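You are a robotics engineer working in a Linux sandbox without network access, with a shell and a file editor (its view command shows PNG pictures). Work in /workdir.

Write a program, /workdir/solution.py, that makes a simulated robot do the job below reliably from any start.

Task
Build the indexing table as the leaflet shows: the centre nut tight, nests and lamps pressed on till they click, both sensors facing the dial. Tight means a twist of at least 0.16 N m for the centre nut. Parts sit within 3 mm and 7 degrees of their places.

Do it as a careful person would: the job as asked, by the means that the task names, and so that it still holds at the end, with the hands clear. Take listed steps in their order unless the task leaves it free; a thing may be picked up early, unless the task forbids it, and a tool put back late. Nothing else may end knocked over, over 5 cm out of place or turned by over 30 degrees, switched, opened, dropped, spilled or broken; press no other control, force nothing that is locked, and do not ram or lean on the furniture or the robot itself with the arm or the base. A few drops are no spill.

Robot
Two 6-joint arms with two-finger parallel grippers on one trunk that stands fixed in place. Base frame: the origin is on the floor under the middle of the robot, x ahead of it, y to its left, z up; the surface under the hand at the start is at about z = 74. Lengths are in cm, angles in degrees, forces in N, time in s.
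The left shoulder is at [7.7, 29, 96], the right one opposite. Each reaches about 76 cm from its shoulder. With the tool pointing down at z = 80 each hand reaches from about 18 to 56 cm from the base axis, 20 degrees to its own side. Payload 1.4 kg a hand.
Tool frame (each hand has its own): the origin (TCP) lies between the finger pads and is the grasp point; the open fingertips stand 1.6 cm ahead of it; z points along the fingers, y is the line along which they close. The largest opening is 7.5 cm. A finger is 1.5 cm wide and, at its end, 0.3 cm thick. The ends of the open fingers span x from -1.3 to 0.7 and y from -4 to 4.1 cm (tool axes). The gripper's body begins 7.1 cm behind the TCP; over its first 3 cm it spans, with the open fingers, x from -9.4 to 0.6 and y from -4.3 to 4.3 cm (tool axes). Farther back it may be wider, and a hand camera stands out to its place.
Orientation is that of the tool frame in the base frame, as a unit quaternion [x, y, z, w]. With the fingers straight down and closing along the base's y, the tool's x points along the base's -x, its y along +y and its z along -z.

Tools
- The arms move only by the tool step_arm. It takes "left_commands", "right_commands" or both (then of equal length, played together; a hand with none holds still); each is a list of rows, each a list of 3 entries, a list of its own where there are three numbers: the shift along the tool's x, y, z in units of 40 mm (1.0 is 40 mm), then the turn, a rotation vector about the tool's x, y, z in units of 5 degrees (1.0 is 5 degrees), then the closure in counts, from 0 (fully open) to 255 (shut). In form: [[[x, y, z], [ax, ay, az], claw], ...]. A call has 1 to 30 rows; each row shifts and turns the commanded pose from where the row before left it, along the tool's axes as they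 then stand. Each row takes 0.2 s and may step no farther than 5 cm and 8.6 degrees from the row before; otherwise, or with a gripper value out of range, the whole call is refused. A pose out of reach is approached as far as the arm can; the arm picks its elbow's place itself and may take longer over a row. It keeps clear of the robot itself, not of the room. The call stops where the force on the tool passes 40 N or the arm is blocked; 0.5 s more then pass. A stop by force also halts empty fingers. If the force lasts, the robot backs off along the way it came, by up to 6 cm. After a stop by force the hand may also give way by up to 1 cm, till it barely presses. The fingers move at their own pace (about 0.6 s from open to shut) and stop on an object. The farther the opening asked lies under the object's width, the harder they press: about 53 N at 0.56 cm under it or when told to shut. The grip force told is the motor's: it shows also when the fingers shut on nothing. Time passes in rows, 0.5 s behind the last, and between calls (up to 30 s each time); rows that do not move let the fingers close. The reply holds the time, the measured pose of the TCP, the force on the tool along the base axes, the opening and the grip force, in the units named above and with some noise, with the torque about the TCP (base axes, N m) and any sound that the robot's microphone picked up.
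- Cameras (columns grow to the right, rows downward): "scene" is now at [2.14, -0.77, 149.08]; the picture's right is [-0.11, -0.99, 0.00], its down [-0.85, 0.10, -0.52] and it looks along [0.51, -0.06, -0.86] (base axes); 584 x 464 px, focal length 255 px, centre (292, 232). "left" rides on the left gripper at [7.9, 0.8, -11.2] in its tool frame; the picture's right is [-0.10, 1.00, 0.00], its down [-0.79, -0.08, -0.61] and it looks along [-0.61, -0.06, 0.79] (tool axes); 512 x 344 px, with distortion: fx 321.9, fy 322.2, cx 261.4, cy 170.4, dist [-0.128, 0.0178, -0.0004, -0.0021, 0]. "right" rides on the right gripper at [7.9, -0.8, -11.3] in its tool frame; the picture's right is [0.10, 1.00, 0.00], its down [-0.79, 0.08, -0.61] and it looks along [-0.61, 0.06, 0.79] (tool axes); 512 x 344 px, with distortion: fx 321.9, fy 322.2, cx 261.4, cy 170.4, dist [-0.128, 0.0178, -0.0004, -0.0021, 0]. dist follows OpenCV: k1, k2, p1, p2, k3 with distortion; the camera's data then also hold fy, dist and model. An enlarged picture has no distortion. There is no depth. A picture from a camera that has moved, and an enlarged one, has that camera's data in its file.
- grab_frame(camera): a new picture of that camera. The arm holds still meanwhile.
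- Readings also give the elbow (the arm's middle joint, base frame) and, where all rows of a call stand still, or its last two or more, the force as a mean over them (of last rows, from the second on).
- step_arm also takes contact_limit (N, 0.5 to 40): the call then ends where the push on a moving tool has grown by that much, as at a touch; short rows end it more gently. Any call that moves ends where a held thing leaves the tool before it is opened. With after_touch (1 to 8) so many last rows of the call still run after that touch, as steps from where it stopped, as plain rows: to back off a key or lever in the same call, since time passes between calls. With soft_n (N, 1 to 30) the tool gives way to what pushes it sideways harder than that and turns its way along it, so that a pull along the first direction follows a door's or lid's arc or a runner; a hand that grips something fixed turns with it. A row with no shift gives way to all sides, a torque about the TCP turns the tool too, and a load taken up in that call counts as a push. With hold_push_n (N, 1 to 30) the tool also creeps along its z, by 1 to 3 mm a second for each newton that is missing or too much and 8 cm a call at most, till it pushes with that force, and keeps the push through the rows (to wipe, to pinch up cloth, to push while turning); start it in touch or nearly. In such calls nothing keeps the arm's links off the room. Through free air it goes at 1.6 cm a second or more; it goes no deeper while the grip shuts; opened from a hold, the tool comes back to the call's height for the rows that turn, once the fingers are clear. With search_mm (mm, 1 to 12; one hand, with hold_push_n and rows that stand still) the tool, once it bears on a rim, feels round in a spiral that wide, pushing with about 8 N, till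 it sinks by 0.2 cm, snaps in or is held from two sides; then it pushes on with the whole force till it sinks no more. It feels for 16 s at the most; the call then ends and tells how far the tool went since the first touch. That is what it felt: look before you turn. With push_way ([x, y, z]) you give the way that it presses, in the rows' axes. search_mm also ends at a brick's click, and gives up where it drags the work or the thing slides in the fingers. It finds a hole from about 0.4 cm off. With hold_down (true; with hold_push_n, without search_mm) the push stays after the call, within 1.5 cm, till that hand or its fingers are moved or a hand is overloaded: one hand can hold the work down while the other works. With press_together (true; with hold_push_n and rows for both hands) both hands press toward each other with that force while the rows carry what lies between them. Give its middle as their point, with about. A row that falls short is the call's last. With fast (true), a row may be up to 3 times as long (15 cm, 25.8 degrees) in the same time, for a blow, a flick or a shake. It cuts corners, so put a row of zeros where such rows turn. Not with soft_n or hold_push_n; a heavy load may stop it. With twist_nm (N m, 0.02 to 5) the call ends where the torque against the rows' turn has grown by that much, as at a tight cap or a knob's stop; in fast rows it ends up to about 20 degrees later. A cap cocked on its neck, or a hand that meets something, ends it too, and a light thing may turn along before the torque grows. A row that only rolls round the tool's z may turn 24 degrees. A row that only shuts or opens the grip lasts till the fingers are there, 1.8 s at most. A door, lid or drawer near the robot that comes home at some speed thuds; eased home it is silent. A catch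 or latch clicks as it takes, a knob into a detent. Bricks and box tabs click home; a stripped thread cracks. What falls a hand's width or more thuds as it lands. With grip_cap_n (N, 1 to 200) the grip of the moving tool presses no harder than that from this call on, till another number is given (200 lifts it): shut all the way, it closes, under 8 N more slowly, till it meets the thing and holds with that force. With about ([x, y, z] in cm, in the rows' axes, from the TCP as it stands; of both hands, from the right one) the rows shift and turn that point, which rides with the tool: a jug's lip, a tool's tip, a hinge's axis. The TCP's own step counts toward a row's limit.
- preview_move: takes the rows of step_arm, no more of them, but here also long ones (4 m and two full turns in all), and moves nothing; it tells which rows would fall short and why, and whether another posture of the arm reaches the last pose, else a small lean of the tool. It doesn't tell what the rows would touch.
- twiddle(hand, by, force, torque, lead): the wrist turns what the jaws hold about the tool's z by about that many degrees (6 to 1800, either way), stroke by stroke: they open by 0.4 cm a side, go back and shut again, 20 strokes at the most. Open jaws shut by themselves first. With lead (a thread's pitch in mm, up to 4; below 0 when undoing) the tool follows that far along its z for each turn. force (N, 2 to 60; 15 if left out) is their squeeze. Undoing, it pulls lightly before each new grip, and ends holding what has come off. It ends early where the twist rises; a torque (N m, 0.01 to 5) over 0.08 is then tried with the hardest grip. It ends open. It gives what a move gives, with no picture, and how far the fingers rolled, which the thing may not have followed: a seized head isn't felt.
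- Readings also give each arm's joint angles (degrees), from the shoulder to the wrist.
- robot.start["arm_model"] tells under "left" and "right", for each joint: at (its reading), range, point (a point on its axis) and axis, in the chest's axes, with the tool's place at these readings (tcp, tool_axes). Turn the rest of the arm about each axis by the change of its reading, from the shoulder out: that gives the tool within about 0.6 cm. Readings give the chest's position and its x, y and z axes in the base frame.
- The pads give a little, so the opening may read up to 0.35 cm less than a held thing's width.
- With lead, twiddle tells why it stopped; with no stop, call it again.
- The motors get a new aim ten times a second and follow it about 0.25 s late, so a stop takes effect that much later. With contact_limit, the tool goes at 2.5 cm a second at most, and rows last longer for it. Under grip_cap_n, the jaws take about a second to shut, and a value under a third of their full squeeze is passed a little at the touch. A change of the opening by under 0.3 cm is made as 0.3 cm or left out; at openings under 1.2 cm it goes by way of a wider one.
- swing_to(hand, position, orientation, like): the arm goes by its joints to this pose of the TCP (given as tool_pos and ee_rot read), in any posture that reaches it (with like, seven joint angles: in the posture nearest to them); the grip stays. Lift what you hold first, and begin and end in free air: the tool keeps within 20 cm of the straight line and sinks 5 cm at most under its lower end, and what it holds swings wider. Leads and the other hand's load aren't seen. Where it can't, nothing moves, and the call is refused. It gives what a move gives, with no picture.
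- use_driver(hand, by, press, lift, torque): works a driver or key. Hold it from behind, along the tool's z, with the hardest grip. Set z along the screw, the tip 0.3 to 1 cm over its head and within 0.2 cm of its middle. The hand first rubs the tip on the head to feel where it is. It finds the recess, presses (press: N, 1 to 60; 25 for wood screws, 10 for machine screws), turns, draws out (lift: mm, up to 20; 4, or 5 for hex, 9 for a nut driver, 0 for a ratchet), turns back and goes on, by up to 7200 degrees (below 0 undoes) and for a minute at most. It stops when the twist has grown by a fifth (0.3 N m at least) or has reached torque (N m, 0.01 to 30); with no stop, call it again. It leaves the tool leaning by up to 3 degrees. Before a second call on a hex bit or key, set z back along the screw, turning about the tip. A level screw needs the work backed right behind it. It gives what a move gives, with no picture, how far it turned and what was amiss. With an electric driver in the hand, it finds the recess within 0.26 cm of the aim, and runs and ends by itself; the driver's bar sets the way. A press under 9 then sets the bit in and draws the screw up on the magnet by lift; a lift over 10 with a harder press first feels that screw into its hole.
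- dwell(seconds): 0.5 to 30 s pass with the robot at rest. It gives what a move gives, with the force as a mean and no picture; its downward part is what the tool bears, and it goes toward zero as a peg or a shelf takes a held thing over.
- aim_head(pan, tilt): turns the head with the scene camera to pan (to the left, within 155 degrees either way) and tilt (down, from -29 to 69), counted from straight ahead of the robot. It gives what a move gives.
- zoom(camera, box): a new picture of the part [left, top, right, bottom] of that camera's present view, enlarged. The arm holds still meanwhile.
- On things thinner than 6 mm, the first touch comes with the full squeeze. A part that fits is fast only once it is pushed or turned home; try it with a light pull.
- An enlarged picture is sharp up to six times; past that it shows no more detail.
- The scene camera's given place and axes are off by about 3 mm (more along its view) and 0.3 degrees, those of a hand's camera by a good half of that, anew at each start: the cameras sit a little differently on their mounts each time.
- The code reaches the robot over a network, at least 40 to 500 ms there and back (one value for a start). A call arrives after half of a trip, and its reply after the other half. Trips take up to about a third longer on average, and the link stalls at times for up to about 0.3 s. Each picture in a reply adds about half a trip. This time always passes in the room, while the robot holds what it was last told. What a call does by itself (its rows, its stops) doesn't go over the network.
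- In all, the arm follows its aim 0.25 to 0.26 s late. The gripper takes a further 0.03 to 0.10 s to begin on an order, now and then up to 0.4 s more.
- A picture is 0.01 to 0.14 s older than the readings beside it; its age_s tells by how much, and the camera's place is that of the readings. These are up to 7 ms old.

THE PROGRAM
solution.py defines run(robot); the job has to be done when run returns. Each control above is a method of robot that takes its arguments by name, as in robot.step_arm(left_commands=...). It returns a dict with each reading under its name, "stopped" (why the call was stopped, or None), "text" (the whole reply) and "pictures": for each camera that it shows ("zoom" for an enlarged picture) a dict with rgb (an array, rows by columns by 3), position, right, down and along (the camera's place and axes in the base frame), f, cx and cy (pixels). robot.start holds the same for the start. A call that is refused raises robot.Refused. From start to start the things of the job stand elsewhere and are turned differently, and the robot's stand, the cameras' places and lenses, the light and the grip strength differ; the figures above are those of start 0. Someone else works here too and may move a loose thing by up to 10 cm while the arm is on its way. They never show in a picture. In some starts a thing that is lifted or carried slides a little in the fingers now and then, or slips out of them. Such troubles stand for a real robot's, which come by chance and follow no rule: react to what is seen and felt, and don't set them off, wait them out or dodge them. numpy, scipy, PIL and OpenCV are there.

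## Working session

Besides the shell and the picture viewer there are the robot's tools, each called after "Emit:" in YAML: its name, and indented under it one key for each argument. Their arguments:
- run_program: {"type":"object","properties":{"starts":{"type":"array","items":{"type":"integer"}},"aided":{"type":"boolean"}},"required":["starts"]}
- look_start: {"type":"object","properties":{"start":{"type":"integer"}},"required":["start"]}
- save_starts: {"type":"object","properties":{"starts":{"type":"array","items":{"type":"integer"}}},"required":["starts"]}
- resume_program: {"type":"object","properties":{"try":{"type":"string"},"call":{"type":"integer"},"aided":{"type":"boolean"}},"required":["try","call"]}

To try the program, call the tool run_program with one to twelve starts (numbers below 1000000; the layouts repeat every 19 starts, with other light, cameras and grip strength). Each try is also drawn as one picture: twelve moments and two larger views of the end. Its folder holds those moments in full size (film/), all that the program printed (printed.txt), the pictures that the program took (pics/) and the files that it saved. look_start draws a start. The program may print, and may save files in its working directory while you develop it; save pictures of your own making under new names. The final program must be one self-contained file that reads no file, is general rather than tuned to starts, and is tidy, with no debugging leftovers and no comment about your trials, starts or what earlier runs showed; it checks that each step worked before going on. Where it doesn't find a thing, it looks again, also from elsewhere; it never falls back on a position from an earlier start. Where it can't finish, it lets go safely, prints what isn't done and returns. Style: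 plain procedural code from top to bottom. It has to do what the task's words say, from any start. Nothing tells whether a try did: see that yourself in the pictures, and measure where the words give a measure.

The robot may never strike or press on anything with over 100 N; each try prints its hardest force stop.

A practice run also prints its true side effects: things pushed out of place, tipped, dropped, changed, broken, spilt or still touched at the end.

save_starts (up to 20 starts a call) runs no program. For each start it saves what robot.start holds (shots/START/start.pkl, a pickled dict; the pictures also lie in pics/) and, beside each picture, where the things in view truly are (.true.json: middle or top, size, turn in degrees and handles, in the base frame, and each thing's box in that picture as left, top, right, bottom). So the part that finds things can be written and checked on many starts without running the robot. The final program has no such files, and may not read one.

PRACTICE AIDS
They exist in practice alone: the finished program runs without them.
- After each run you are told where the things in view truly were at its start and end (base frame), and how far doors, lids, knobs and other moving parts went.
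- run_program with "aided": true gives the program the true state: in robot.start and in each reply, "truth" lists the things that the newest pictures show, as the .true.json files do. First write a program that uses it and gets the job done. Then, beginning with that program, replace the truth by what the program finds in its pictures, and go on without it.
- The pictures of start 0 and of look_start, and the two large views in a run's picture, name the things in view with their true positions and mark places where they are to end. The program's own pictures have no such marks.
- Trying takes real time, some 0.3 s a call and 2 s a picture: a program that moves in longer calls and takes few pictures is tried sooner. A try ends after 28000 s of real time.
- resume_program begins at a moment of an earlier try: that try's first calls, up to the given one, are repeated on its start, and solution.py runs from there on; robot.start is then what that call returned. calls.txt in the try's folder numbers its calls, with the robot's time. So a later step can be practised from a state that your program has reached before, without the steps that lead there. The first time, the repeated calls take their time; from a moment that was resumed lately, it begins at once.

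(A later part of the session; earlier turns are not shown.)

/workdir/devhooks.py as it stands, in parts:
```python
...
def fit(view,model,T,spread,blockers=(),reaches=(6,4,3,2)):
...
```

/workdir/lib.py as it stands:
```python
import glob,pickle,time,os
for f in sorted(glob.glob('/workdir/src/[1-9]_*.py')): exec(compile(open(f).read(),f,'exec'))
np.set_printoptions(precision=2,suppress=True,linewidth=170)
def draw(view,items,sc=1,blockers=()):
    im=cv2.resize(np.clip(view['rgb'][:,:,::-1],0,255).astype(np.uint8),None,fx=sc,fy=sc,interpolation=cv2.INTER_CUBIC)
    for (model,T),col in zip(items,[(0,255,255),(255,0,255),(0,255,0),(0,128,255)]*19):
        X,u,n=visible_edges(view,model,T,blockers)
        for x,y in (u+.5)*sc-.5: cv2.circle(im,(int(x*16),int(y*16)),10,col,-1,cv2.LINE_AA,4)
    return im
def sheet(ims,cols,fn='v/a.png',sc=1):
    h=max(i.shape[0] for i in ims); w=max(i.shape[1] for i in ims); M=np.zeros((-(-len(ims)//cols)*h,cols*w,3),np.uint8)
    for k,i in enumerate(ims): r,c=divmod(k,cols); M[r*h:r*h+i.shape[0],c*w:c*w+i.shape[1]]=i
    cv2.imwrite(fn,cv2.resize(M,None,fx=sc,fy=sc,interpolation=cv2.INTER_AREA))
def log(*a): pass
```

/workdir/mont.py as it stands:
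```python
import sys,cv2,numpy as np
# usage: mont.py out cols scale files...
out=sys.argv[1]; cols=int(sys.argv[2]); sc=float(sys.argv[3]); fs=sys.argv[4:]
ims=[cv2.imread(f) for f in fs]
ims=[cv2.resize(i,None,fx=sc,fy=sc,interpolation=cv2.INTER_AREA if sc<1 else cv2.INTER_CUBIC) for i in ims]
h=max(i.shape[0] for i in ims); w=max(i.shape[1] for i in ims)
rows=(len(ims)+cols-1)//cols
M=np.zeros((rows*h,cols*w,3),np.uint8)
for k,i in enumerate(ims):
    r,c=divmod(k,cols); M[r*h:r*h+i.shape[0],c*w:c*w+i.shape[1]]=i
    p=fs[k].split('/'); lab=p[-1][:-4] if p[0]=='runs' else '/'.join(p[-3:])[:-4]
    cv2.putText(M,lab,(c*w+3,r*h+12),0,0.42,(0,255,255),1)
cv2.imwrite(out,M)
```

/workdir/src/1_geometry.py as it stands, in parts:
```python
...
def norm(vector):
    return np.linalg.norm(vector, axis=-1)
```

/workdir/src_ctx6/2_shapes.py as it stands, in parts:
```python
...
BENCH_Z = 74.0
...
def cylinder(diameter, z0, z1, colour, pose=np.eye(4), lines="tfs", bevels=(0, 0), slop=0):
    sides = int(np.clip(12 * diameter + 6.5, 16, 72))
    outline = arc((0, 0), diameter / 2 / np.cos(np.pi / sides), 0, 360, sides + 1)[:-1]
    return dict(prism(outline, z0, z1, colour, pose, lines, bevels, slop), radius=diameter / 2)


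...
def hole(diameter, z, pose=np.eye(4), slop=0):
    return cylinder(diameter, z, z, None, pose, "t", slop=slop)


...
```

Emit:
run_program:
  starts: [14,16,35,2,10,25,30,27,19,22,31,36]

```text
start 14: the program ran to its end; ended at 1558 s after 929 calls; force stops 0; side effects: none; picture: runs/032_start14/film.png
truly, at the start (base frame, cm): short bush middle [58.5, -23.3, 74.6], turned -75.0 degrees; tall bush middle [30.3, -2.2, 74.9], turned -41.0 degrees; drive crank middle [47.3, -25.4, 75.4], turned -6.0 degrees; star wheel middle [36.0, 36.0, 75.8], turned -74.0 degrees; dial plate middle [51.4, 34.5, 75.1], turned 0.0 degrees; red workpiece middle [70.8, -17.1, 75.2], turned -170.0 degrees; yellow workpiece middle [46.9, -12.8, 75.2], turned 138.0 degrees; green workpiece middle [65.6, 3.1, 75.2], turned -15.0 degrees; blue workpiece middle [51.4, -38.7, 75.2], turned -6.0 degrees; sensor post middle [41.6, 55.0, 77.6], turned 84.0 degrees; light sensor middle [36.0, 55.8, 75.4], turned -52.0 degrees; sensor post middle [31.0, 48.0, 77.6], turned 19.0 degrees; light sensor middle [66.3, 53.5, 75.4], turned 82.0 degrees; centre nut middle [62.1, 27.7, 74.8], turned -96.0 degrees; dial nest middle [58.6, -16.6, 74.9], turned 161.0 degrees; dial nest middle [62.3, 12.0, 74.9], turned 175.0 degrees
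truly, at the end (base frame, cm): drive crank middle [46.0, 4.0, 79.2], turned -90.0 degrees; star wheel middle [46.0, 12.0, 80.2], turned 179.0 degrees; dial plate middle [46.0, 12.0, 82.1], turned -2.0 degrees; red workpiece middle [40.7, 12.1, 83.9], turned 9.0 degrees; yellow workpiece middle [45.9, 6.5, 83.9], turned 46.0 degrees; green workpiece middle [51.5, 11.8, 83.9], turned 29.0 degrees; blue workpiece middle [46.2, 17.4, 83.9], turned -133.0 degrees; sensor post middle [46.0, 21.6, 80.2], turned -180.0 degrees; light sensor middle [55.1, 12.0, 84.2], turned -90.0 degrees; sensor post middle [55.6, 12.0, 80.2], turned -90.0 degrees; light sensor middle [46.0, 21.1, 84.2], turned 1.0 degrees; centre nut middle [46.0, 12.0, 84.1], turned -85.0 degrees; dial nest middle [45.9, 6.6, 82.6], turned -145.0 degrees; dial nest middle [40.6, 12.1, 82.6], turned 178.0 degrees; dial nest middle [46.2, 17.4, 82.6], turned -169.0 degrees; dial nest middle [51.4, 11.8, 82.6], turned -23.0 degrees
tall bush: it isn't where it was

start 16: the program ran to its end; ended at 1060 s after 666 calls; force stops 0; side effects: none; picture: runs/032_start16/film.png
truly, at the start (base frame, cm): short bush middle [39.2, -14.2, 74.6], turned 106.0 degrees; tall bush middle [37.7, 12.8, 74.9], turned 161.0 degrees; drive crank middle [59.6, -34.2, 75.4], turned -101.0 degrees; star wheel middle [38.3, 32.4, 75.8], turned 39.0 degrees; dial plate middle [55.3, 36.1, 75.1], turned -94.0 degrees; red workpiece middle [46.3, -21.6, 75.2], turned 128.0 degrees; yellow workpiece middle [40.8, -26.1, 75.2], turned -174.0 degrees; green workpiece middle [50.1, -14.3, 75.2], turned -56.0 degrees; blue workpiece middle [42.5, -48.5, 75.2], turned -170.0 degrees; sensor post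 middle [40.2, 21.5, 77.6], turned -68.0 degrees; sensor post middle [70.5, 51.4, 77.6], turned -29.0 degrees; light sensor middle [41.9, 43.3, 75.4], turned -10.0 degrees; centre nut middle [55.2, 55.4, 74.8], turned -15.0 degrees; dial nest middle [36.6, -0.8, 74.9], turned -103.0 degrees; dial nest middle [67.8, -17.5, 74.9], turned 52.0 degrees; dial nest middle [70.3, -0.6, 74.9], turned -77.0 degrees
truly, at the end (base frame, cm): short bush middle [51.0, 0.0, 77.2], turned -139.0 degrees; tall bush middle [51.0, 7.0, 77.5], turned 16.0 degrees; drive crank middle [51.0, -1.0, 79.2], turned -90.0 degrees; star wheel middle [51.0, 7.0, 80.2], turned 0.0 degrees; dial plate middle [51.0, 7.0, 82.1], turned -90.0 degrees; red workpiece middle [46.3, -21.6, 75.2], turned 128.0 degrees; yellow workpiece middle [40.8, -26.1, 75.2], turned -174.0 degrees; green workpiece middle [50.1, -14.3, 75.2], turned -56.0 degrees; blue workpiece middle [42.5, -48.5, 75.2], turned -170.0 degrees; sensor post middle [40.2, 21.5, 77.6], turned -68.0 degrees; light sensor middle [68.8, 38.5, 75.4], turned 98.0 degrees; sensor post middle [70.5, 51.4, 77.6], turned -29.0 degrees; light sensor middle [41.9, 43.3, 75.4], turned -10.0 degrees; centre nut middle [51.0, 7.0, 84.1], turned -15.0 degrees; dial nest middle [51.0, 12.4, 82.6], turned -55.0 degrees; dial nest middle [51.0, 1.6, 82.6], turned -8.0 degrees
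nest for blue: it isn't where it was
nest for red: the jaws missed it
nest for red: no hand gets at it
nest for red: no hand gets at it
nest for red: no hand gets at it
nest for red: no hand gets at it
nest for red: no hand gets at it
nest for red: no hand gets at it

start 35: the program ran to its end; ended at 1295 s after 666 calls; force stops 0; side effects: none; picture: runs/032_start35/film.png
truly, at the start (base frame, cm): short bush middle [39.2, -14.2, 74.6], turned 106.0 degrees; tall bush middle [37.7, 12.8, 74.9], turned 161.0 degrees; drive crank middle [59.6, -34.2, 75.4], turned -101.0 degrees; star wheel middle [38.3, 32.4, 75.8], turned 39.0 degrees; dial plate middle [55.3, 36.1, 75.1], turned -94.0 degrees; red workpiece middle [46.3, -21.6, 75.2], turned 128.0 degrees; yellow workpiece middle [40.8, -26.1, 75.2], turned -174.0 degrees; green workpiece middle [50.1, -14.3, 75.2], turned -56.0 degrees; blue workpiece middle [42.5, -48.5, 75.2], turned -170.0 degrees; sensor post middle [40.2, 21.5, 77.6], turned -68.0 degrees; light sensor middle [68.8, 38.5, 75.4], turned 98.0 degrees; sensor post middle [70.5, 51.4, 77.6], turned -29.0 degrees; light sensor middle [41.9, 43.3, 75.4], turned -10.0 degrees; centre nut middle [55.2, 55.4, 74.8], turned -15.0 degrees; dial nest middle [36.6, -0.8, 74.9], turned -103.0 degrees; dial nest middle [67.8, -17.5, 74.9], turned 52.0 degrees
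truly, at the end (base frame, cm): tall bush middle [51.0, 7.0, 77.5], turned 21.0 degrees; drive crank middle [51.0, -1.0, 79.2], turned -90.0 degrees; star wheel middle [51.0, 7.0, 80.2], turned -1.0 degrees; dial plate middle [51.0, 7.0, 82.1], turned -90.0 degrees; red workpiece middle [46.3, -21.6, 75.2], turned 128.0 degrees; yellow workpiece middle [40.8, -26.1, 75.2], turned -174.0 degrees; green workpiece middle [50.1, -14.3, 75.2], turned -56.0 degrees; blue workpiece middle [42.5, -48.5, 75.2], turned -170.0 degrees; sensor post middle [40.2, 21.5, 77.6], turned -68.0 degrees; light sensor middle [68.8, 38.5, 75.4], turned 98.0 degrees; sensor post middle [70.5, 51.4, 77.6], turned -29.0 degrees; light sensor middle [41.9, 43.3, 75.4], turned -10.0 degrees; centre nut middle [51.0, 7.0, 84.1], turned -35.0 degrees; dial nest middle [51.0, 12.4, 82.6], turned 16.0 degrees; dial nest middle [50.9, 1.6, 82.6], turned -8.0 degrees; dial nest middle [71.2, 0.2, 74.9], turned -47.0 degrees
nest for red: the jaws missed it
nest for red: no hand gets at it
nest for red: no hand gets at it
nest for red: no hand gets at it
nest for red: no hand gets at it
nest for red: no hand gets at it
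nest for red: no hand gets at it

start 2: the program ran to its end; ended at 5076 s after 3407 calls; force stops 0; side effects: none; picture: runs/032_start2/film.png
truly, at the start (base frame, cm): short bush middle [58.8, -23.5, 74.6], turned 43.0 degrees; tall bush middle [34.7, 33.5, 74.9], turned -81.0 degrees; drive crank middle [39.8, -44.1, 75.4], turned -162.0 degrees; star wheel middle [55.5, 44.9, 75.8], turned -150.0 degrees; dial plate middle [59.5, 25.9, 75.1], turned -82.0 degrees; red workpiece middle [52.6, -55.6, 75.2], turned -58.0 degrees; yellow workpiece middle [76.4, -35.2, 75.2], turned 49.0 degrees; green workpiece middle [44.6, -33.4, 75.2], turned -155.0 degrees; blue workpiece middle [34.5, -26.8, 75.2], turned 30.0 degrees; sensor post middle [55.1, 13.2, 77.6], turned 96.0 degrees; light sensor middle [68.4, 3.6, 75.4], turned -105.0 degrees; sensor post middle [39.9, 29.8, 77.6], turned -121.0 degrees; light sensor middle [36.6, 39.3, 75.4], turned 19.0 degrees; centre nut middle [36.9, 2.1, 74.8], turned 114.0 degrees; dial nest middle [69.7, -6.0, 74.9], turned 67.0 degrees; dial nest middle [64.7, -33.1, 74.9], turned -115.0 degrees
truly, at the end (base frame, cm): tall bush middle [51.0, -3.0, 77.5], turned -85.0 degrees; drive crank middle [51.0, -11.0, 79.2], turned -89.0 degrees; star wheel middle [51.0, -3.0, 80.2], turned 179.0 degrees; dial plate middle [51.0, -3.0, 82.1], turned -90.0 degrees; red workpiece middle [45.6, -3.0, 83.9], turned -79.0 degrees; yellow workpiece middle [50.9, -8.5, 83.9], turned 49.0 degrees; green workpiece middle [56.4, -3.0, 83.9], turned 140.0 degrees; blue workpiece middle [51.0, 2.4, 83.9], turned -26.0 degrees; sensor post middle [55.1, 13.2, 77.6], turned 96.0 degrees; light sensor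 middle [68.4, 3.6, 75.4], turned -105.0 degrees; sensor post middle [36.2, 0.8, 77.6], turned -150.0 degrees; light sensor middle [36.6, 39.3, 75.4], turned 19.0 degrees; centre nut middle [51.0, -3.0, 84.1], turned -126.0 degrees; dial nest middle [56.4, -3.0, 82.6], turned 90.0 degrees; dial nest middle [50.9, -8.4, 82.6], turned -56.0 degrees; dial nest middle [51.0, 2.4, 82.6], turned 26.0 degrees
far post: it isn't where it was
far post: the hand can't set it there with this grip

start 10: the program ran to its end; ended at 1574 s after 1091 calls; force stops 0; side effects: none; picture: runs/032_start10/film.png
truly, at the start (base frame, cm): short bush middle [41.4, -20.5, 74.6], turned -68.0 degrees; tall bush middle [40.7, 18.0, 74.9], turned 43.0 degrees; drive crank middle [37.8, -48.2, 75.4], turned 167.0 degrees; star wheel middle [37.9, 34.0, 75.8], turned -140.0 degrees; dial plate middle [56.4, 23.9, 75.1], turned -171.0 degrees; red workpiece middle [66.6, -41.6, 75.2], turned -50.0 degrees; yellow workpiece middle [53.7, -47.6, 75.2], turned 110.0 degrees; green workpiece middle [33.7, -16.6, 75.2], turned 168.0 degrees; blue workpiece middle [44.1, -32.7, 75.2], turned 51.0 degrees; sensor post middle [68.0, 46.6, 77.6], turned -84.0 degrees; light sensor middle [51.9, 45.4, 75.4], turned -81.0 degrees; sensor post middle [69.0, 41.8, 77.6], turned 170.0 degrees; centre nut middle [34.9, 18.4, 74.8], turned -43.0 degrees; dial nest middle [68.5, -34.6, 74.9], turned -165.0 degrees; dial nest middle [55.5, -19.7, 74.9], turned 35.0 degrees; dial nest middle [31.7, 3.6, 74.9], turned -113.0 degrees
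truly, at the end (base frame, cm): short bush middle [46.0, -5.0, 77.2], turned 128.0 degrees; tall bush middle [46.0, 2.0, 77.5], turned -67.0 degrees; drive crank middle [46.0, -6.0, 79.2], turned -90.0 degrees; star wheel middle [46.0, 2.0, 80.2], turned 91.0 degrees; dial plate middle [46.0, 2.0, 82.1], turned -180.0 degrees; red workpiece middle [40.5, 2.0, 83.9], turned -74.0 degrees; yellow workpiece middle [46.0, -3.4, 83.9], turned 170.0 degrees; green workpiece middle [51.4, 2.0, 83.9], turned 90.0 degrees; blue workpiece middle [46.0, 7.4, 83.9], turned 13.0 degrees; sensor post middle [55.6, 2.0, 80.2], turned -89.0 degrees; light sensor middle [55.2, 2.0, 84.2], turned -88.0 degrees; sensor post middle [46.0, 11.6, 80.2], turned 1.0 degrees; light sensor middle [46.0, 11.2, 84.2], turned 1.0 degrees; centre nut middle [46.0, 2.0, 84.1], turned -33.0 degrees; dial nest middle [40.6, 2.0, 82.6], turned 170.0 degrees; dial nest middle [51.4, 2.0, 82.6], turned 89.0 degrees
centre nut: the jaws don't get round it

start 25: the program ran to its end; ended at 1627 s after 829 calls; force stops 0; side effects: none; picture: runs/032_start25/film.png
truly, at the start (base frame, cm): short bush middle [33.1, -18.0, 74.6], turned 91.0 degrees; tall bush middle [33.9, 6.9, 74.9], turned -50.0 degrees; drive crank middle [38.6, -57.1, 75.4], turned 58.0 degrees; star wheel middle [38.2, 16.6, 75.8], turned -76.0 degrees; dial plate middle [53.8, 20.1, 75.1], turned -173.0 degrees; red workpiece middle [49.0, -43.9, 75.2], turned -79.0 degrees; yellow workpiece middle [38.9, -39.6, 75.2], turned -14.0 degrees; blue workpiece middle [32.1, -43.5, 75.2], turned 18.0 degrees; sensor post middle [38.7, 29.5, 77.6], turned -54.0 degrees; light sensor middle [43.0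, 44.3, 75.4], turned 8.0 degrees; sensor post middle [54.3, 38.9, 77.6], turned -3.0 degrees; light sensor middle [62.1, 6.1, 75.4], turned -103.0 degrees; centre nut middle [31.6, -0.1, 74.8], turned -174.0 degrees; dial nest middle [31.5, -33.8, 74.9], turned -133.0 degrees; dial nest middle [40.8, -30.3, 74.9], turned 66.0 degrees; dial nest middle [55.4, -58.8, 74.9], turned 143.0 degrees
truly, at the end (base frame, cm): tall bush middle [46.0, -8.0, 77.5], turned 110.0 degrees; drive crank middle [46.0, -16.0, 79.2], turned -90.0 degrees; star wheel middle [46.0, -8.0, 80.2], turned -90.0 degrees; dial plate middle [46.0, -8.0, 82.1], turned 89.0 degrees; red workpiece middle [40.6, -8.0, 83.9], turned 100.0 degrees; yellow workpiece middle [45.9, -13.4, 83.9], turned -19.0 degrees; green workpiece middle [51.4, -8.0, 83.9], turned 97.0 degrees; blue workpiece middle [46.0, -2.7, 83.9], turned 140.0 degrees; sensor post middle [55.6, -8.0, 80.2], turned 180.0 degrees; light sensor middle [43.0, 44.3, 75.4], turned 8.0 degrees; sensor post middle [43.2, 13.3, 75.4], turned -43.0 degrees; light sensor middle [62.1, 6.1, 75.4], turned -103.0 degrees; centre nut middle [46.0, -8.0, 84.1], turned 126.0 degrees; dial nest middle [46.0, -2.6, 82.6], turned -33.0 degrees; dial nest middle [51.4, -8.1, 82.6], turned 20.0 degrees; dial nest middle [40.6, -8.0, 82.6], turned 158.0 degrees
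nest for yellow: it isn't where it was
left post: it slipped out of the fingers
left post: it slipped out of the fingers
left post: it isn't where it was
left post: no hand gets at it
left post: no hand gets at it
left post: no hand gets at it
left post: no hand gets at it

start 30: the program ran to its end; ended at 1512 s after 1066 calls; force stops 0; side effects: none; picture: runs/032_start30/film.png
truly, at the start (base frame, cm): short bush middle [43.5, -19.5, 74.6], turned 153.0 degrees; tall bush middle [62.8, -1.2, 74.9], turned 16.0 degrees; drive crank middle [34.4, -31.2, 75.4], turned 15.0 degrees; star wheel middle [38.5, 21.8, 75.8], turned 89.0 degrees; dial plate middle [54.6, 27.7, 75.1], turned -39.0 degrees; red workpiece middle [46.7, -45.8, 75.2], turned -170.0 degrees; yellow workpiece middle [39.9, -40.5, 75.2], turned 173.0 degrees; green workpiece middle [56.8, -45.9, 75.2], turned 173.0 degrees; blue workpiece middle [61.2, -26.8, 75.2], turned 124.0 degrees; sensor post middle [30.4, 14.6, 77.6], turned 162.0 degrees; light sensor middle [64.0, 47.5, 75.4], turned 156.0 degrees; sensor post middle [32.9, 48.3, 77.6], turned 53.0 degrees; light sensor middle [50.7, 47.1, 75.4], turned -135.0 degrees; centre nut middle [37.2, 34.0, 74.8], turned -82.0 degrees; dial nest middle [61.2, -33.9, 74.9], turned 117.0 degrees; dial nest middle [31.3, -8.6, 74.9], turned -134.0 degrees
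truly, at the end (base frame, cm): short bush middle [46.0, -5.0, 77.2], turned 63.0 degrees; tall bush middle [46.0, 2.0, 77.5], turned 15.0 degrees; drive crank middle [46.0, -6.0, 79.2], turned -91.0 degrees; star wheel middle [46.0, 2.0, 80.2], turned 90.0 degrees; dial plate middle [46.0, 2.0, 82.1], turned -1.0 degrees; red workpiece middle [40.6, 2.0, 83.9], turned 144.0 degrees; yellow workpiece middle [45.9, -3.4, 83.9], turned 123.0 degrees; green workpiece middle [51.4, 1.9, 83.9], turned 179.0 degrees; blue workpiece middle [46.1, 7.4, 83.9], turned 133.0 degrees; sensor post middle [55.6, 2.0, 80.2], turned -90.0 degrees; light sensor middle [46.0, 11.1, 84.2], turned 0.0 degrees; sensor post middle [46.0, 11.6, 80.2], turned 0.0 degrees; light sensor middle [55.2, 2.0, 84.2], turned -90.0 degrees; centre nut middle [46.0, 2.0, 84.1], turned -112.0 degrees; dial nest middle [51.4, 1.9, 82.6], turned 175.0 degrees; dial nest middle [46.1, 7.4, 82.6], turned -50.0 degrees
centre nut: it isn't where it was
centre nut: it isn't where it was

start 27: the program ran to its end; ended at 1651 s after 992 calls; force stops 0; side effects: none; picture: runs/032_start27/film.png
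truly, at the start (base frame, cm): short bush middle [31.3, 1.0, 74.6], turned -121.0 degrees; tall bush middle [31.9, -7.8, 74.9], turned -52.0 degrees; drive crank middle [35.3, -41.1, 75.4], turned -112.0 degrees; star wheel middle [35.7, 26.9, 75.8], turned 13.0 degrees; dial plate middle [53.5, 29.0, 75.1], turned -82.0 degrees; red workpiece middle [54.6, -28.1, 75.2], turned -84.0 degrees; yellow workpiece middle [39.7, -26.0, 75.2], turned -140.0 degrees; green workpiece middle [32.1, -21.4, 75.2], turned 100.0 degrees; blue workpiece middle [65.9, -47.1, 75.2], turned 86.0 degrees; sensor post middle [37.0, 44.2, 77.6], turned 77.0 degrees; light sensor middle [35.4, 36.5, 75.4], turned 98.0 degrees; sensor post middle [42.4, 40.9, 77.6], turned 138.0 degrees; light sensor middle [41.7, 50.2, 75.4], turned -78.0 degrees; centre nut middle [77.0, 24.4, 74.8], turned -59.0 degrees; dial nest middle [54.8, -22.3, 74.9], turned 78.0 degrees; dial nest middle [43.9, -19.3, 74.9], turned -40.0 degrees
truly, at the end (base frame, cm): short bush middle [46.0, -5.0, 77.2], turned 169.0 degrees; tall bush middle [46.0, 2.0, 77.5], turned 28.0 degrees; drive crank middle [46.0, -6.0, 79.2], turned -90.0 degrees; star wheel middle [46.0, 2.0, 80.2], turned 1.0 degrees; dial plate middle [46.0, 2.0, 82.1], turned 1.0 degrees; red workpiece middle [40.6, 2.0, 83.9], turned -134.0 degrees; yellow workpiece middle [46.1, -3.4, 83.9], turned 148.0 degrees; green workpiece middle [51.4, 2.0, 83.9], turned 124.0 degrees; blue workpiece middle [45.9, 7.3, 83.9], turned 170.0 degrees; sensor post middle [46.0, 11.6, 80.2], turned -90.0 degrees; light sensor middle [46.0, 11.1, 84.2], turned 0.0 degrees; sensor post middle [55.6, 2.0, 80.2], turned -180.0 degrees; light sensor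 middle [55.2, 2.0, 84.2], turned -90.0 degrees; centre nut middle [46.0, 2.0, 84.1], turned 42.0 degrees; dial nest middle [51.4, 2.1, 82.6], turned 148.0 degrees; dial nest middle [46.1, -3.4, 82.6], turned 101.0 degrees
blue workpiece: it isn't where it was
left post: it doesn't go on

start 19: the program ran to its end; ended at 1813 s after 943 calls; force stops 0; side effects: none; picture: runs/032_start19/film.png
truly, at the start (base frame, cm): short bush middle [31.6, -18.4, 74.6], turned 41.0 degrees; tall bush middle [51.5, 18.8, 74.9], turned -76.0 degrees; drive crank middle [32.2, -30.2, 75.4], turned 146.0 degrees; star wheel middle [39.4, 37.1, 75.8], turned 179.0 degrees; red workpiece middle [48.1, -42.6, 75.2], turned -153.0 degrees; yellow workpiece middle [30.9, -9.7, 75.2], turned 45.0 degrees; green workpiece middle [34.9, -50.8, 75.2], turned 61.0 degrees; blue workpiece middle [67.4, -32.7, 75.2], turned -131.0 degrees; sensor post middle [37.6, 27.2, 77.6], turned 138.0 degrees; light sensor middle [48.7, 39.6, 75.4], turned -104.0 degrees; sensor post middle [61.8, 13.7, 77.6], turned -41.0 degrees; light sensor middle [31.6, 38.9, 75.4], turned 109.0 degrees; centre nut middle [31.3, 3.9, 74.8], turned 169.0 degrees; dial nest middle [45.3, -32.2, 74.9], turned 120.0 degrees; dial nest middle [45.7, -21.7, 74.9], turned 49.0 degrees; dial nest middle [65.0, 4.4, 74.9], turned -40.0 degrees
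truly, at the end (base frame, cm): short bush middle [46.0, -5.0, 77.2], turned -159.0 degrees; tall bush middle [46.0, 2.0, 77.5], turned 164.0 degrees; drive crank middle [46.0, -6.0, 79.2], turned -90.0 degrees; star wheel middle [46.0, 2.0, 80.2], turned 90.0 degrees; dial plate middle [46.0, 2.0, 82.1], turned -180.0 degrees; red workpiece middle [40.6, 1.9, 83.9], turned 168.0 degrees; yellow workpiece middle [46.0, -3.5, 83.9], turned -44.0 degrees; green workpiece middle [51.4, 2.0, 83.9], turned 33.0 degrees; blue workpiece middle [46.0, 7.3, 83.9], turned -35.0 degrees; sensor post middle [45.1, 17.8, 75.4], turned -124.0 degrees; light sensor middle [48.7, 39.6, 75.4], turned -104.0 degrees; sensor post middle [55.6, 2.0, 80.2], turned 0.0 degrees; light sensor middle [31.6, 38.9, 75.4], turned 109.0 degrees; centre nut middle [46.0, 2.0, 84.1], turned -21.0 degrees; dial nest middle [51.4, 2.0, 82.6], turned -140.0 degrees; dial nest middle [46.0, -3.4, 82.6], turned -126.0 degrees
far post: it slipped out of the fingers
left post: it isn't where it was
left post: it isn't where it was
left post: it isn't where it was
left post: it isn't where it was
left post: it isn't where it was
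left post: it isn't where it was
left post: the jaws missed it

start 22: the program ran to its end; ended at 1510 s after 824 calls; force stops 0; side effects: none; picture: runs/032_start22/film.png
truly, at the start (base frame, cm): short bush middle [40.9, -32.7, 74.6], turned 149.0 degrees; tall bush middle [29.1, 49.5, 74.9], turned -147.0 degrees; drive crank middle [33.4, -23.6, 75.4], turned -161.0 degrees; star wheel middle [36.9, 26.3, 75.8], turned 45.0 degrees; dial plate middle [53.5, 30.6, 75.1], turned 173.0 degrees; red workpiece middle [31.1, -4.3, 75.2], turned 71.0 degrees; yellow workpiece middle [63.1, -32.5, 75.2], turned 161.0 degrees; green workpiece middle [66.9, -9.9, 75.2], turned -65.0 degrees; blue workpiece middle [50.0, -38.6, 75.2], turned -145.0 degrees; sensor post middle [48.8, 48.0, 77.6], turned 178.0 degrees; light sensor middle [71.1, 42.9, 75.4], turned -65.0 degrees; sensor post middle [64.9, 30.4, 77.6], turned -82.0 degrees; light sensor middle [35.4, 54.9, 75.4], turned -16.0 degrees; centre nut middle [32.6, 42.6, 74.8], turned -18.0 degrees; dial nest middle [44.1, -22.7, 74.9], turned -54.0 degrees; dial nest middle [73.9, -16.6, 74.9], turned 180.0 degrees
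truly, at the end (base frame, cm): tall bush middle [46.0, 7.0, 77.5], turned 37.0 degrees; drive crank middle [46.0, -1.0, 79.2], turned -90.0 degrees; star wheel middle [46.0, 7.0, 80.2], turned 90.0 degrees; dial plate middle [46.0, 7.0, 82.1], turned 179.0 degrees; red workpiece middle [40.5, 7.0, 83.9], turned -14.0 degrees; yellow workpiece middle [45.9, 1.6, 83.9], turned 132.0 degrees; green workpiece middle [51.3, 6.9, 83.9], turned -65.0 degrees; blue workpiece middle [46.0, 12.4, 83.9], turned -175.0 degrees; sensor post middle [55.6, 7.0, 80.2], turned 91.0 degrees; light sensor middle [46.0, 16.2, 84.2], turned 0.0 degrees; sensor post middle [46.0, 16.6, 80.2], turned -180.0 degrees; light sensor middle [55.1, 7.0, 84.2], turned -89.0 degrees; centre nut middle [46.0, 7.0, 84.1], turned -28.0 degrees; dial nest middle [51.4, 6.9, 82.6], turned -77.0 degrees; dial nest middle [40.6, 7.1, 82.6], turned -1.0 degrees; dial nest middle [45.9, 1.6, 82.6], turned 42.0 degrees

start 31: the program ran to its end; ended at 612 s after 370 calls; force stops 0; side effects: none; picture: runs/032_start31/film.png
truly, at the start (base frame, cm): short bush middle [52.4, -29.2, 74.6], turned -20.0 degrees; tall bush middle [48.5, 40.7, 74.9], turned 51.0 degrees; drive crank middle [51.5, -48.7, 75.4], turned 150.0 degrees; star wheel middle [69.4, 44.6, 75.8], turned -176.0 degrees; dial plate middle [54.0, 23.5, 75.1], turned -158.0 degrees; red workpiece middle [30.6, -26.8, 75.2], turned 171.0 degrees; yellow workpiece middle [31.0, -13.9, 75.2], turned -132.0 degrees; green workpiece middle [69.9, -25.3, 75.2], turned -64.0 degrees; blue workpiece middle [67.7, -37.0, 75.2], turned 21.0 degrees; sensor post middle [37.7, 24.8, 77.6], turned -41.0 degrees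; light sensor middle [70.6, 30.4, 75.4], turned 138.0 degrees; sensor post middle [42.7, 38.9, 77.6], turned 84.0 degrees; light sensor middle [47.8, 48.8, 75.4], turned -20.0 degrees; centre nut middle [33.2, 12.5, 74.8], turned 32.0 degrees; dial nest middle [44.7, -23.8, 74.9], turned 64.0 degrees; dial nest middle [33.2, -45.6, 74.9], turned 116.0 degrees
truly, at the end (base frame, cm): short bush middle [46.0, -5.0, 77.2], turned -34.0 degrees; tall bush middle [46.0, 2.0, 77.5], turned 31.0 degrees; drive crank middle [46.0, -6.0, 79.2], turned -90.0 degrees; dial plate middle [46.0, 2.0, 82.1], turned 0.0 degrees; red workpiece middle [30.6, -26.8, 75.2], turned 171.0 degrees; yellow workpiece middle [31.0, -13.9, 75.2], turned -132.0 degrees; green workpiece middle [69.9, -25.3, 75.2], turned -64.0 degrees; blue workpiece middle [67.7, -37.0, 75.2], turned 21.0 degrees; sensor post middle [37.7, 24.8, 77.6], turned -41.0 degrees; light sensor middle [70.6, 30.4, 75.4], turned 138.0 degrees; sensor post middle [42.7, 38.9, 77.6], turned 84.0 degrees; light sensor middle [47.8, 48.8, 75.4], turned -20.0 degrees; centre nut middle [46.0, 2.0, 84.8], turned -98.0 degrees; dial nest middle [44.7, -23.8, 74.9], turned 64.0 degrees; dial nest middle [33.2, -45.6, 74.9], turned 116.0 degrees; dial nest middle [63.7, -0.2, 74.9], turned 114.0 degrees
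centre nut: it isn't where it was
centre nut: it isn't where it was
centre nut: it isn't where it was
centre nut: it isn't where it was
centre nut: it isn't where it was
centre nut: it isn't where it was
centre nut: it isn't where it was

start 36: the program ran to its end; ended at 1652 s after 896 calls; force stops 0; side effects: none; picture: runs/032_start36/film.png
truly, at the start (base frame, cm): short bush middle [30.2, 11.0, 74.6], turned -20.0 degrees; tall bush middle [30.3, 20.2, 74.9], turned 8.0 degrees; drive crank middle [34.0, -22.7, 75.4], turned -8.0 degrees; star wheel middle [35.9, 30.8, 75.8], turned -85.0 degrees; dial plate middle [53.5, 26.0, 75.1], turned 36.0 degrees; red workpiece middle [61.5, -24.4, 75.2], turned -108.0 degrees; yellow workpiece middle [35.0, -33.6, 75.2], turned -73.0 degrees; green workpiece middle [34.4, -45.4, 75.2], turned -179.0 degrees; blue workpiece middle [44.5, -43.7, 75.2], turned -17.0 degrees; sensor post middle [41.9, 51.2, 77.6], turned 57.0 degrees; light sensor middle [64.1, 43.4, 75.4], turned -12.0 degrees; sensor post middle [37.8, 19.5, 77.6], turned -70.0 degrees; light sensor middle [58.0, 42.3, 75.4], turned 125.0 degrees; centre nut middle [61.9, -2.3, 74.8], turned 68.0 degrees; dial nest middle [66.2, -13.8, 74.9], turned -165.0 degrees; dial nest middle [31.5, 3.6, 74.9], turned 116.0 degrees
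truly, at the end (base frame, cm): short bush middle [46.0, -5.0, 77.2], turned -81.0 degrees; tall bush middle [46.0, 2.0, 77.5], turned -97.0 degrees; drive crank middle [46.0, -6.0, 79.2], turned -90.0 degrees; star wheel middle [46.0, 2.0, 80.2], turned -91.0 degrees; dial plate middle [46.0, 2.0, 82.1], turned 89.0 degrees; red workpiece middle [40.6, 2.1, 83.9], turned -168.0 degrees; yellow workpiece middle [45.9, -3.4, 83.9], turned -148.0 degrees; green workpiece middle [51.4, 1.9, 83.9], turned 146.0 degrees; blue workpiece middle [46.2, 7.4, 83.9], turned -43.0 degrees; sensor post middle [46.0, 11.6, 80.2], turned -180.0 degrees; light sensor middle [46.0, 11.2, 84.2], turned 0.0 degrees; sensor post middle [55.6, 2.0, 80.2], turned 0.0 degrees; light sensor middle [55.2, 2.0, 84.2], turned -90.0 degrees; centre nut middle [46.0, 2.0, 84.1], turned 148.0 degrees; dial nest middle [40.6, 2.1, 82.6], turned 148.0 degrees; dial nest middle [46.1, 7.4, 82.6], turned -40.0 degrees
```

```bash
cd /workdir
grep -h END runs/032*/log.txt | tr '\n' ' '; echo; grep -E "look nut|grip miss|gap|TROUBLE|SURVEY|CARRY nut|fit .* nut" runs/032_start31/log.txt | awk '/CARRY nut/{f=1} f' | head -32 | cut -c1-170; grep -h "look nut" runs/032*/log.txt | awk '{s=$5+$6; b=int(s*10)/10; h[b]++} END{for(k in h) print k,h[k]}' | sort -n | tr '\n' ';'
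```

```text
[1091 1574] END 20 real 1385.359 [929 1558] END 20 real 1397.106 [666 1059] END 9 real 991.239 [943 1813] END 15 real 2029.958 [3407 5075] END 14 real 4589.872 [824 1509] END 20 real 1314.631 [829 1626] END 15 real 1518.789 [992 1650] END 20 real 1433.384 [1066 1512] END 20 real 1375.308 [370 611] END 5 real 629.669 [666 1294] END 9 real 1103.338 [896 1650] END 20 real 1405.153 
[203 348] CARRY nut -> centre nut left tilt 15.0 short 0.0 cost 0.822 from [33.5  12.76]
[206 358]    fit 66 nut share 0.85 n 92 [ 0.01  0.06  0.03 -0.   -0.01 -0.  ]
[206 358]    fit 67 nut share 0.84 n 92 [-0.   -0.    0.   -0.   -0.01 -0.  ]
[206 358]   look nut 0.817 0.837 [ 0.09 -0.16  0.02 -0.   -0.02 -0.  ]
[208 359]    fit 68 nut share 0.83 n 92 [ 0.02 -0.03  0.05  0.   -0.    0.  ]
[208 359]    fit 69 nut share 0.83 n 92 [-0. -0.  0.  0. -0.  0.]
[208 359]   look nut 0.869 0.826 [ 0.02 -0.03  0.08  0.   -0.03  0.  ]
[212 363]    fit 70 nut share 0.84 n 92 [ 0.04 -0.01  0.01  0.   -0.01  0.  ]
[212 363]    fit 71 nut share 0.84 n 92 [ 0.    0.   -0.    0.   -0.01  0.  ]
[212 363]   look nut 0.784 0.837 [-0.01 -0.07 -0.    0.01 -0.04  0.  ]
[212 363]   grip miss [0.   0.05 0.  ]
[213 365]   gap 2.85
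[216 372]    fit 72 nut share 0.52 n 67 [-0.01 -0.02 -0.   -0.   -0.03  0.  ]
[216 372]    fit 73 nut share 0.32 n 65 [ 0.03  0.   -0.02  0.   -2.07 -0.  ]
[231 400]    fit 75 nut share 0.59 n 92 [-0.15 -0.01  0.06 -0.   -0.    0.  ]
[231 400]    fit 76 nut share 0.59 n 92 [-0.01 -0.01  0.01 -0.   -0.    0.  ]
[231 400]   look nut 0.421 0.587 [  0.07  -0.07   0.17  -0.04   0.03 139.47]
[231 400] TROUBLE centre nut it isn't where it was
[246 408] SURVEY [('nut', array([46.55,  2.21, 84.57]), True)]
[246 408] CARRY nut -> centre nut left tilt 25.0 short 0.0 cost 2.483 from [46.55  2.21]
[249 420]    fit 77 nut share 0.45 n 78 [ 0.08 -0.01 -0.22 -0.71  1.64  0.  ]
[249 420]    fit 78 nut share 0.47 n 78 [ 0.03 -0.   -0.07  0.09  0.63 -0.  ]
[249 420]   look nut 0.653 0.474 [-0.26  0.05 -0.99 -0.62  2.26 -0.  ]
[251 422]    fit 79 nut share 0.45 n 76 [-0.24  0.06 -0.03  0.26 -0.81  0.  ]
[251 422]    fit 80 nut share 0.46 n 76 [-0.18 -0.01  0.05 -0.19  0.5  -0.  ]
[251 422]   look nut 0.629 0.461 [-0.38  0.05  0.08  0.07 -0.32  0.  ]
[259 430]    fit 81 nut share 0.33 n 76 [ 0.04  0.04 -0.08  1.34 -0.27  0.  ]
[259 430]    fit 82 nut share 0.29 n 79 [ 0.02  0.04 -0.09  1.21 -0.84 -0.  ]
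[259 430]   look nut 0.522 0.291 [-0.19 -0.02  0.19  2.62 -1.43  0.  ]
[259 430] TROUBLE centre nut it isn't where it was
[274 438] SURVEY [('nut', None, True)]
[276 449]    fit 83 nut share 0.13 n 31 [ 0.02  0.03 -0.   -0.    0.   -0.  ]
0.1 3;0.2 2;0.8 1;1 13;1.1 38;1.2 53;1.3 63;1.4 55;1.5 18;1.6 16;1.7 17;1.8 19;1.9 3;2 2;
```

```bash
cd /workdir/runs && python3 ../mont.py ../v/a.png 3 0.85 032_start31/f/071.jpg 032_start31/f/072.jpg 032_start31/f/076.jpg 032_start31/f/082.jpg 032_start22/f/$(grep -E "fit .* nut" 032_start22/log.txt | sed -n 20p | awk '{printf "%03d",$4}').jpg 032_start30/f/$(grep -B2 "TROUBLE" 032_start30/log.txt | grep fit | head -1 | awk '{printf "%03d",$4}').jpg
```

```text
(no output)
```

View /workdir/v/a.png

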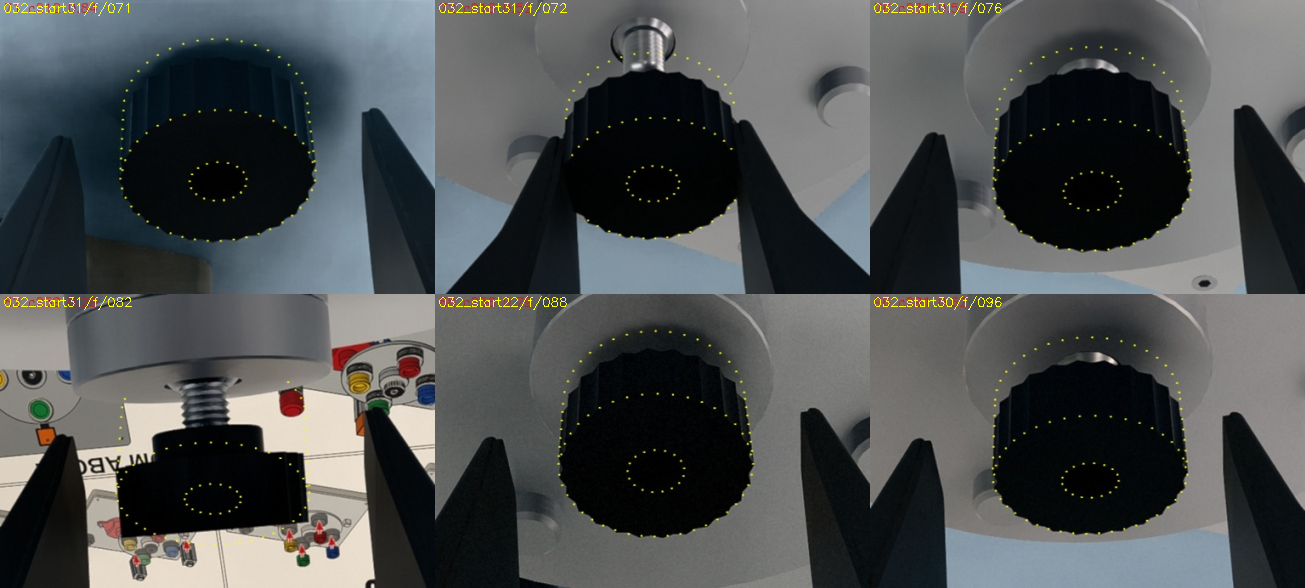

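```bash
cd /workdir && cat > t29.py <<'E'
from lib import *
import re,random
def load(fn):
    d=pickle.load(open(fn,'rb')); d['view']=dict(d['view'],rgb=cv2.imdecode(d['rgb'],1).astype(np.float32)); return d
if __name__=='__main__':
  fs=[]
  for d in glob.glob('runs/032_start*'):
    L=[l for l in open(d+'/log.txt')]
    ids=[int(L[i-1].split()[3]) for i,l in enumerate(L) if 'look nut' in l and 'fit' in L[i-1]]
    fs+=[f'{d}/f/{i:03d}.pkl' for i in ids[1:3]+ids[4::6][:3]]
  D=[load(f) for f in fs]; print(len(D))
  def mk(dia,z0,z1,dc=1.75,slop=.04): return [cylinder(dc,0,z0,'black',lines='fs'),cylinder(dia,z0,z1,'black',slop=slop),hole(.88,z1,slop=.05)]
  for dia in (2.96,3.0):
    for z0 in (.4,.45,.5,.55):
        R=[fit(d['view'],mk(dia,z0,1.6),d['pose'],(.3,.3,.3,.3,.3,.01),d['blockers'],(8,5,3,2)) for d in D]
        along=[(r['pose'][:3,3]-d['pose'][:3,3])@(d['pose'][:3,3]-d['view']['pose'][:3,3])/norm(d['pose'][:3,3]-d['view']['pose'][:3,3]) for r,d in zip(R,D)]
        z=[r['pose'][2,3]-BENCH_Z for r in R if r['pose'][2,3]<76]
        print(dia,z0,'share %.3f min %.2f'%(np.mean([r['share'] for r in R]),min(r['share'] for r in R)),'along %.2f'%np.median(along),'z on bench %.2f'%np.median(z))
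E
python3 t29.py; cat t25.py | head -30
```

```text
59
2.96 0.4 share 0.870 min 0.16 along -0.02 z on bench 0.14
2.96 0.45 share 0.916 min 0.20 along 0.02 z on bench 0.14
2.96 0.5 share 0.911 min 0.15 along -0.04 z on bench 0.17
2.96 0.55 share 0.903 min 0.19 along -0.12 z on bench 0.20
3.0 0.4 share 0.862 min 0.18 along 0.04 z on bench 0.10
3.0 0.45 share 0.914 min 0.22 along 0.10 z on bench 0.07
3.0 0.5 share 0.918 min 0.21 along 0.06 z on bench 0.10
3.0 0.55 share 0.912 min 0.23 along 0.01 z on bench 0.12
exec(open('lib.py').read())
import sys
if not os.path.exists('v/seated.pkl'):
    L=[]
    for fn in sorted(glob.glob('runs/03[01]_start*/f/*.pkl')):
        d=pickle.load(open(fn,'rb'))
        if tuple(d['spread'][:3])==(0.1,0.1,0.3): L.append((fn,d))
    pickle.dump(L,open('v/seated.pkl','wb'))
L=pickle.load(open('v/seated.pkl','rb')); R={}
for fn,d in L:
    k=d['name']
    if k=='model':
        k=next(n for n,v in KINDS.items() if len(v.model)==len(d['model']) and v.model[0]['colour']==d['model'][0]['colour'] and abs(v.model[0]['z'][1]-d['model'][0]['z'][1])<.05)
    if len(sys.argv)>1 and sys.argv[1] not in k: continue
    view=dict(d['view'],rgb=cv2.imdecode(d['rgb'],1).astype(np.float32)); K=KINDS[k]; view['centre']=view['centre']-.5; d['T']=frame(view['pose'][:3,:2]@np.array([.5,.5])*17/322)@d['T']
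    f=fit(view,K.model,d['pose'],(.6,.6,.5,.3,.3,5 if K.turn else .01),d['blockers'],(6,4,3,3))
    mid=extent(K.model)[0]; p=apply(d['T'],mid); ray=p-view['pose'][:3,3]; dist=norm(ray); ray/=dist
    side=np.cross(ray,(0,0,1)); side/=norm(side); up=np.cross(side,ray)
    e=apply(f['pose'],mid)-p
    if f['share']>.55: R.setdefault(k.split()[-1] if 'work' in k else k,[]).append((100*e@ray/dist,e@up,e@side,f['share'],dist,np.degrees(np.arccos(-ray[2]))))
for k,v in R.items():
    v=np.array(v); print('%-11s n %2d depth%% %5.2f +- %.2f  up %5.2f +- %.2f side %5.2f +- %.2f share %.2f dist %.1f'%(k,len(v),np.median(v[:,0]),v[:,0].std(),np.median(v[:,1]),v[:,1].std(),np.median(v[:,2]),v[:,2].std(),v[:,3].mean(),v[:,4].mean()),'slope/30deg',np.polyfit(v[:,5],v[:,:2],1)[0]*30)
```

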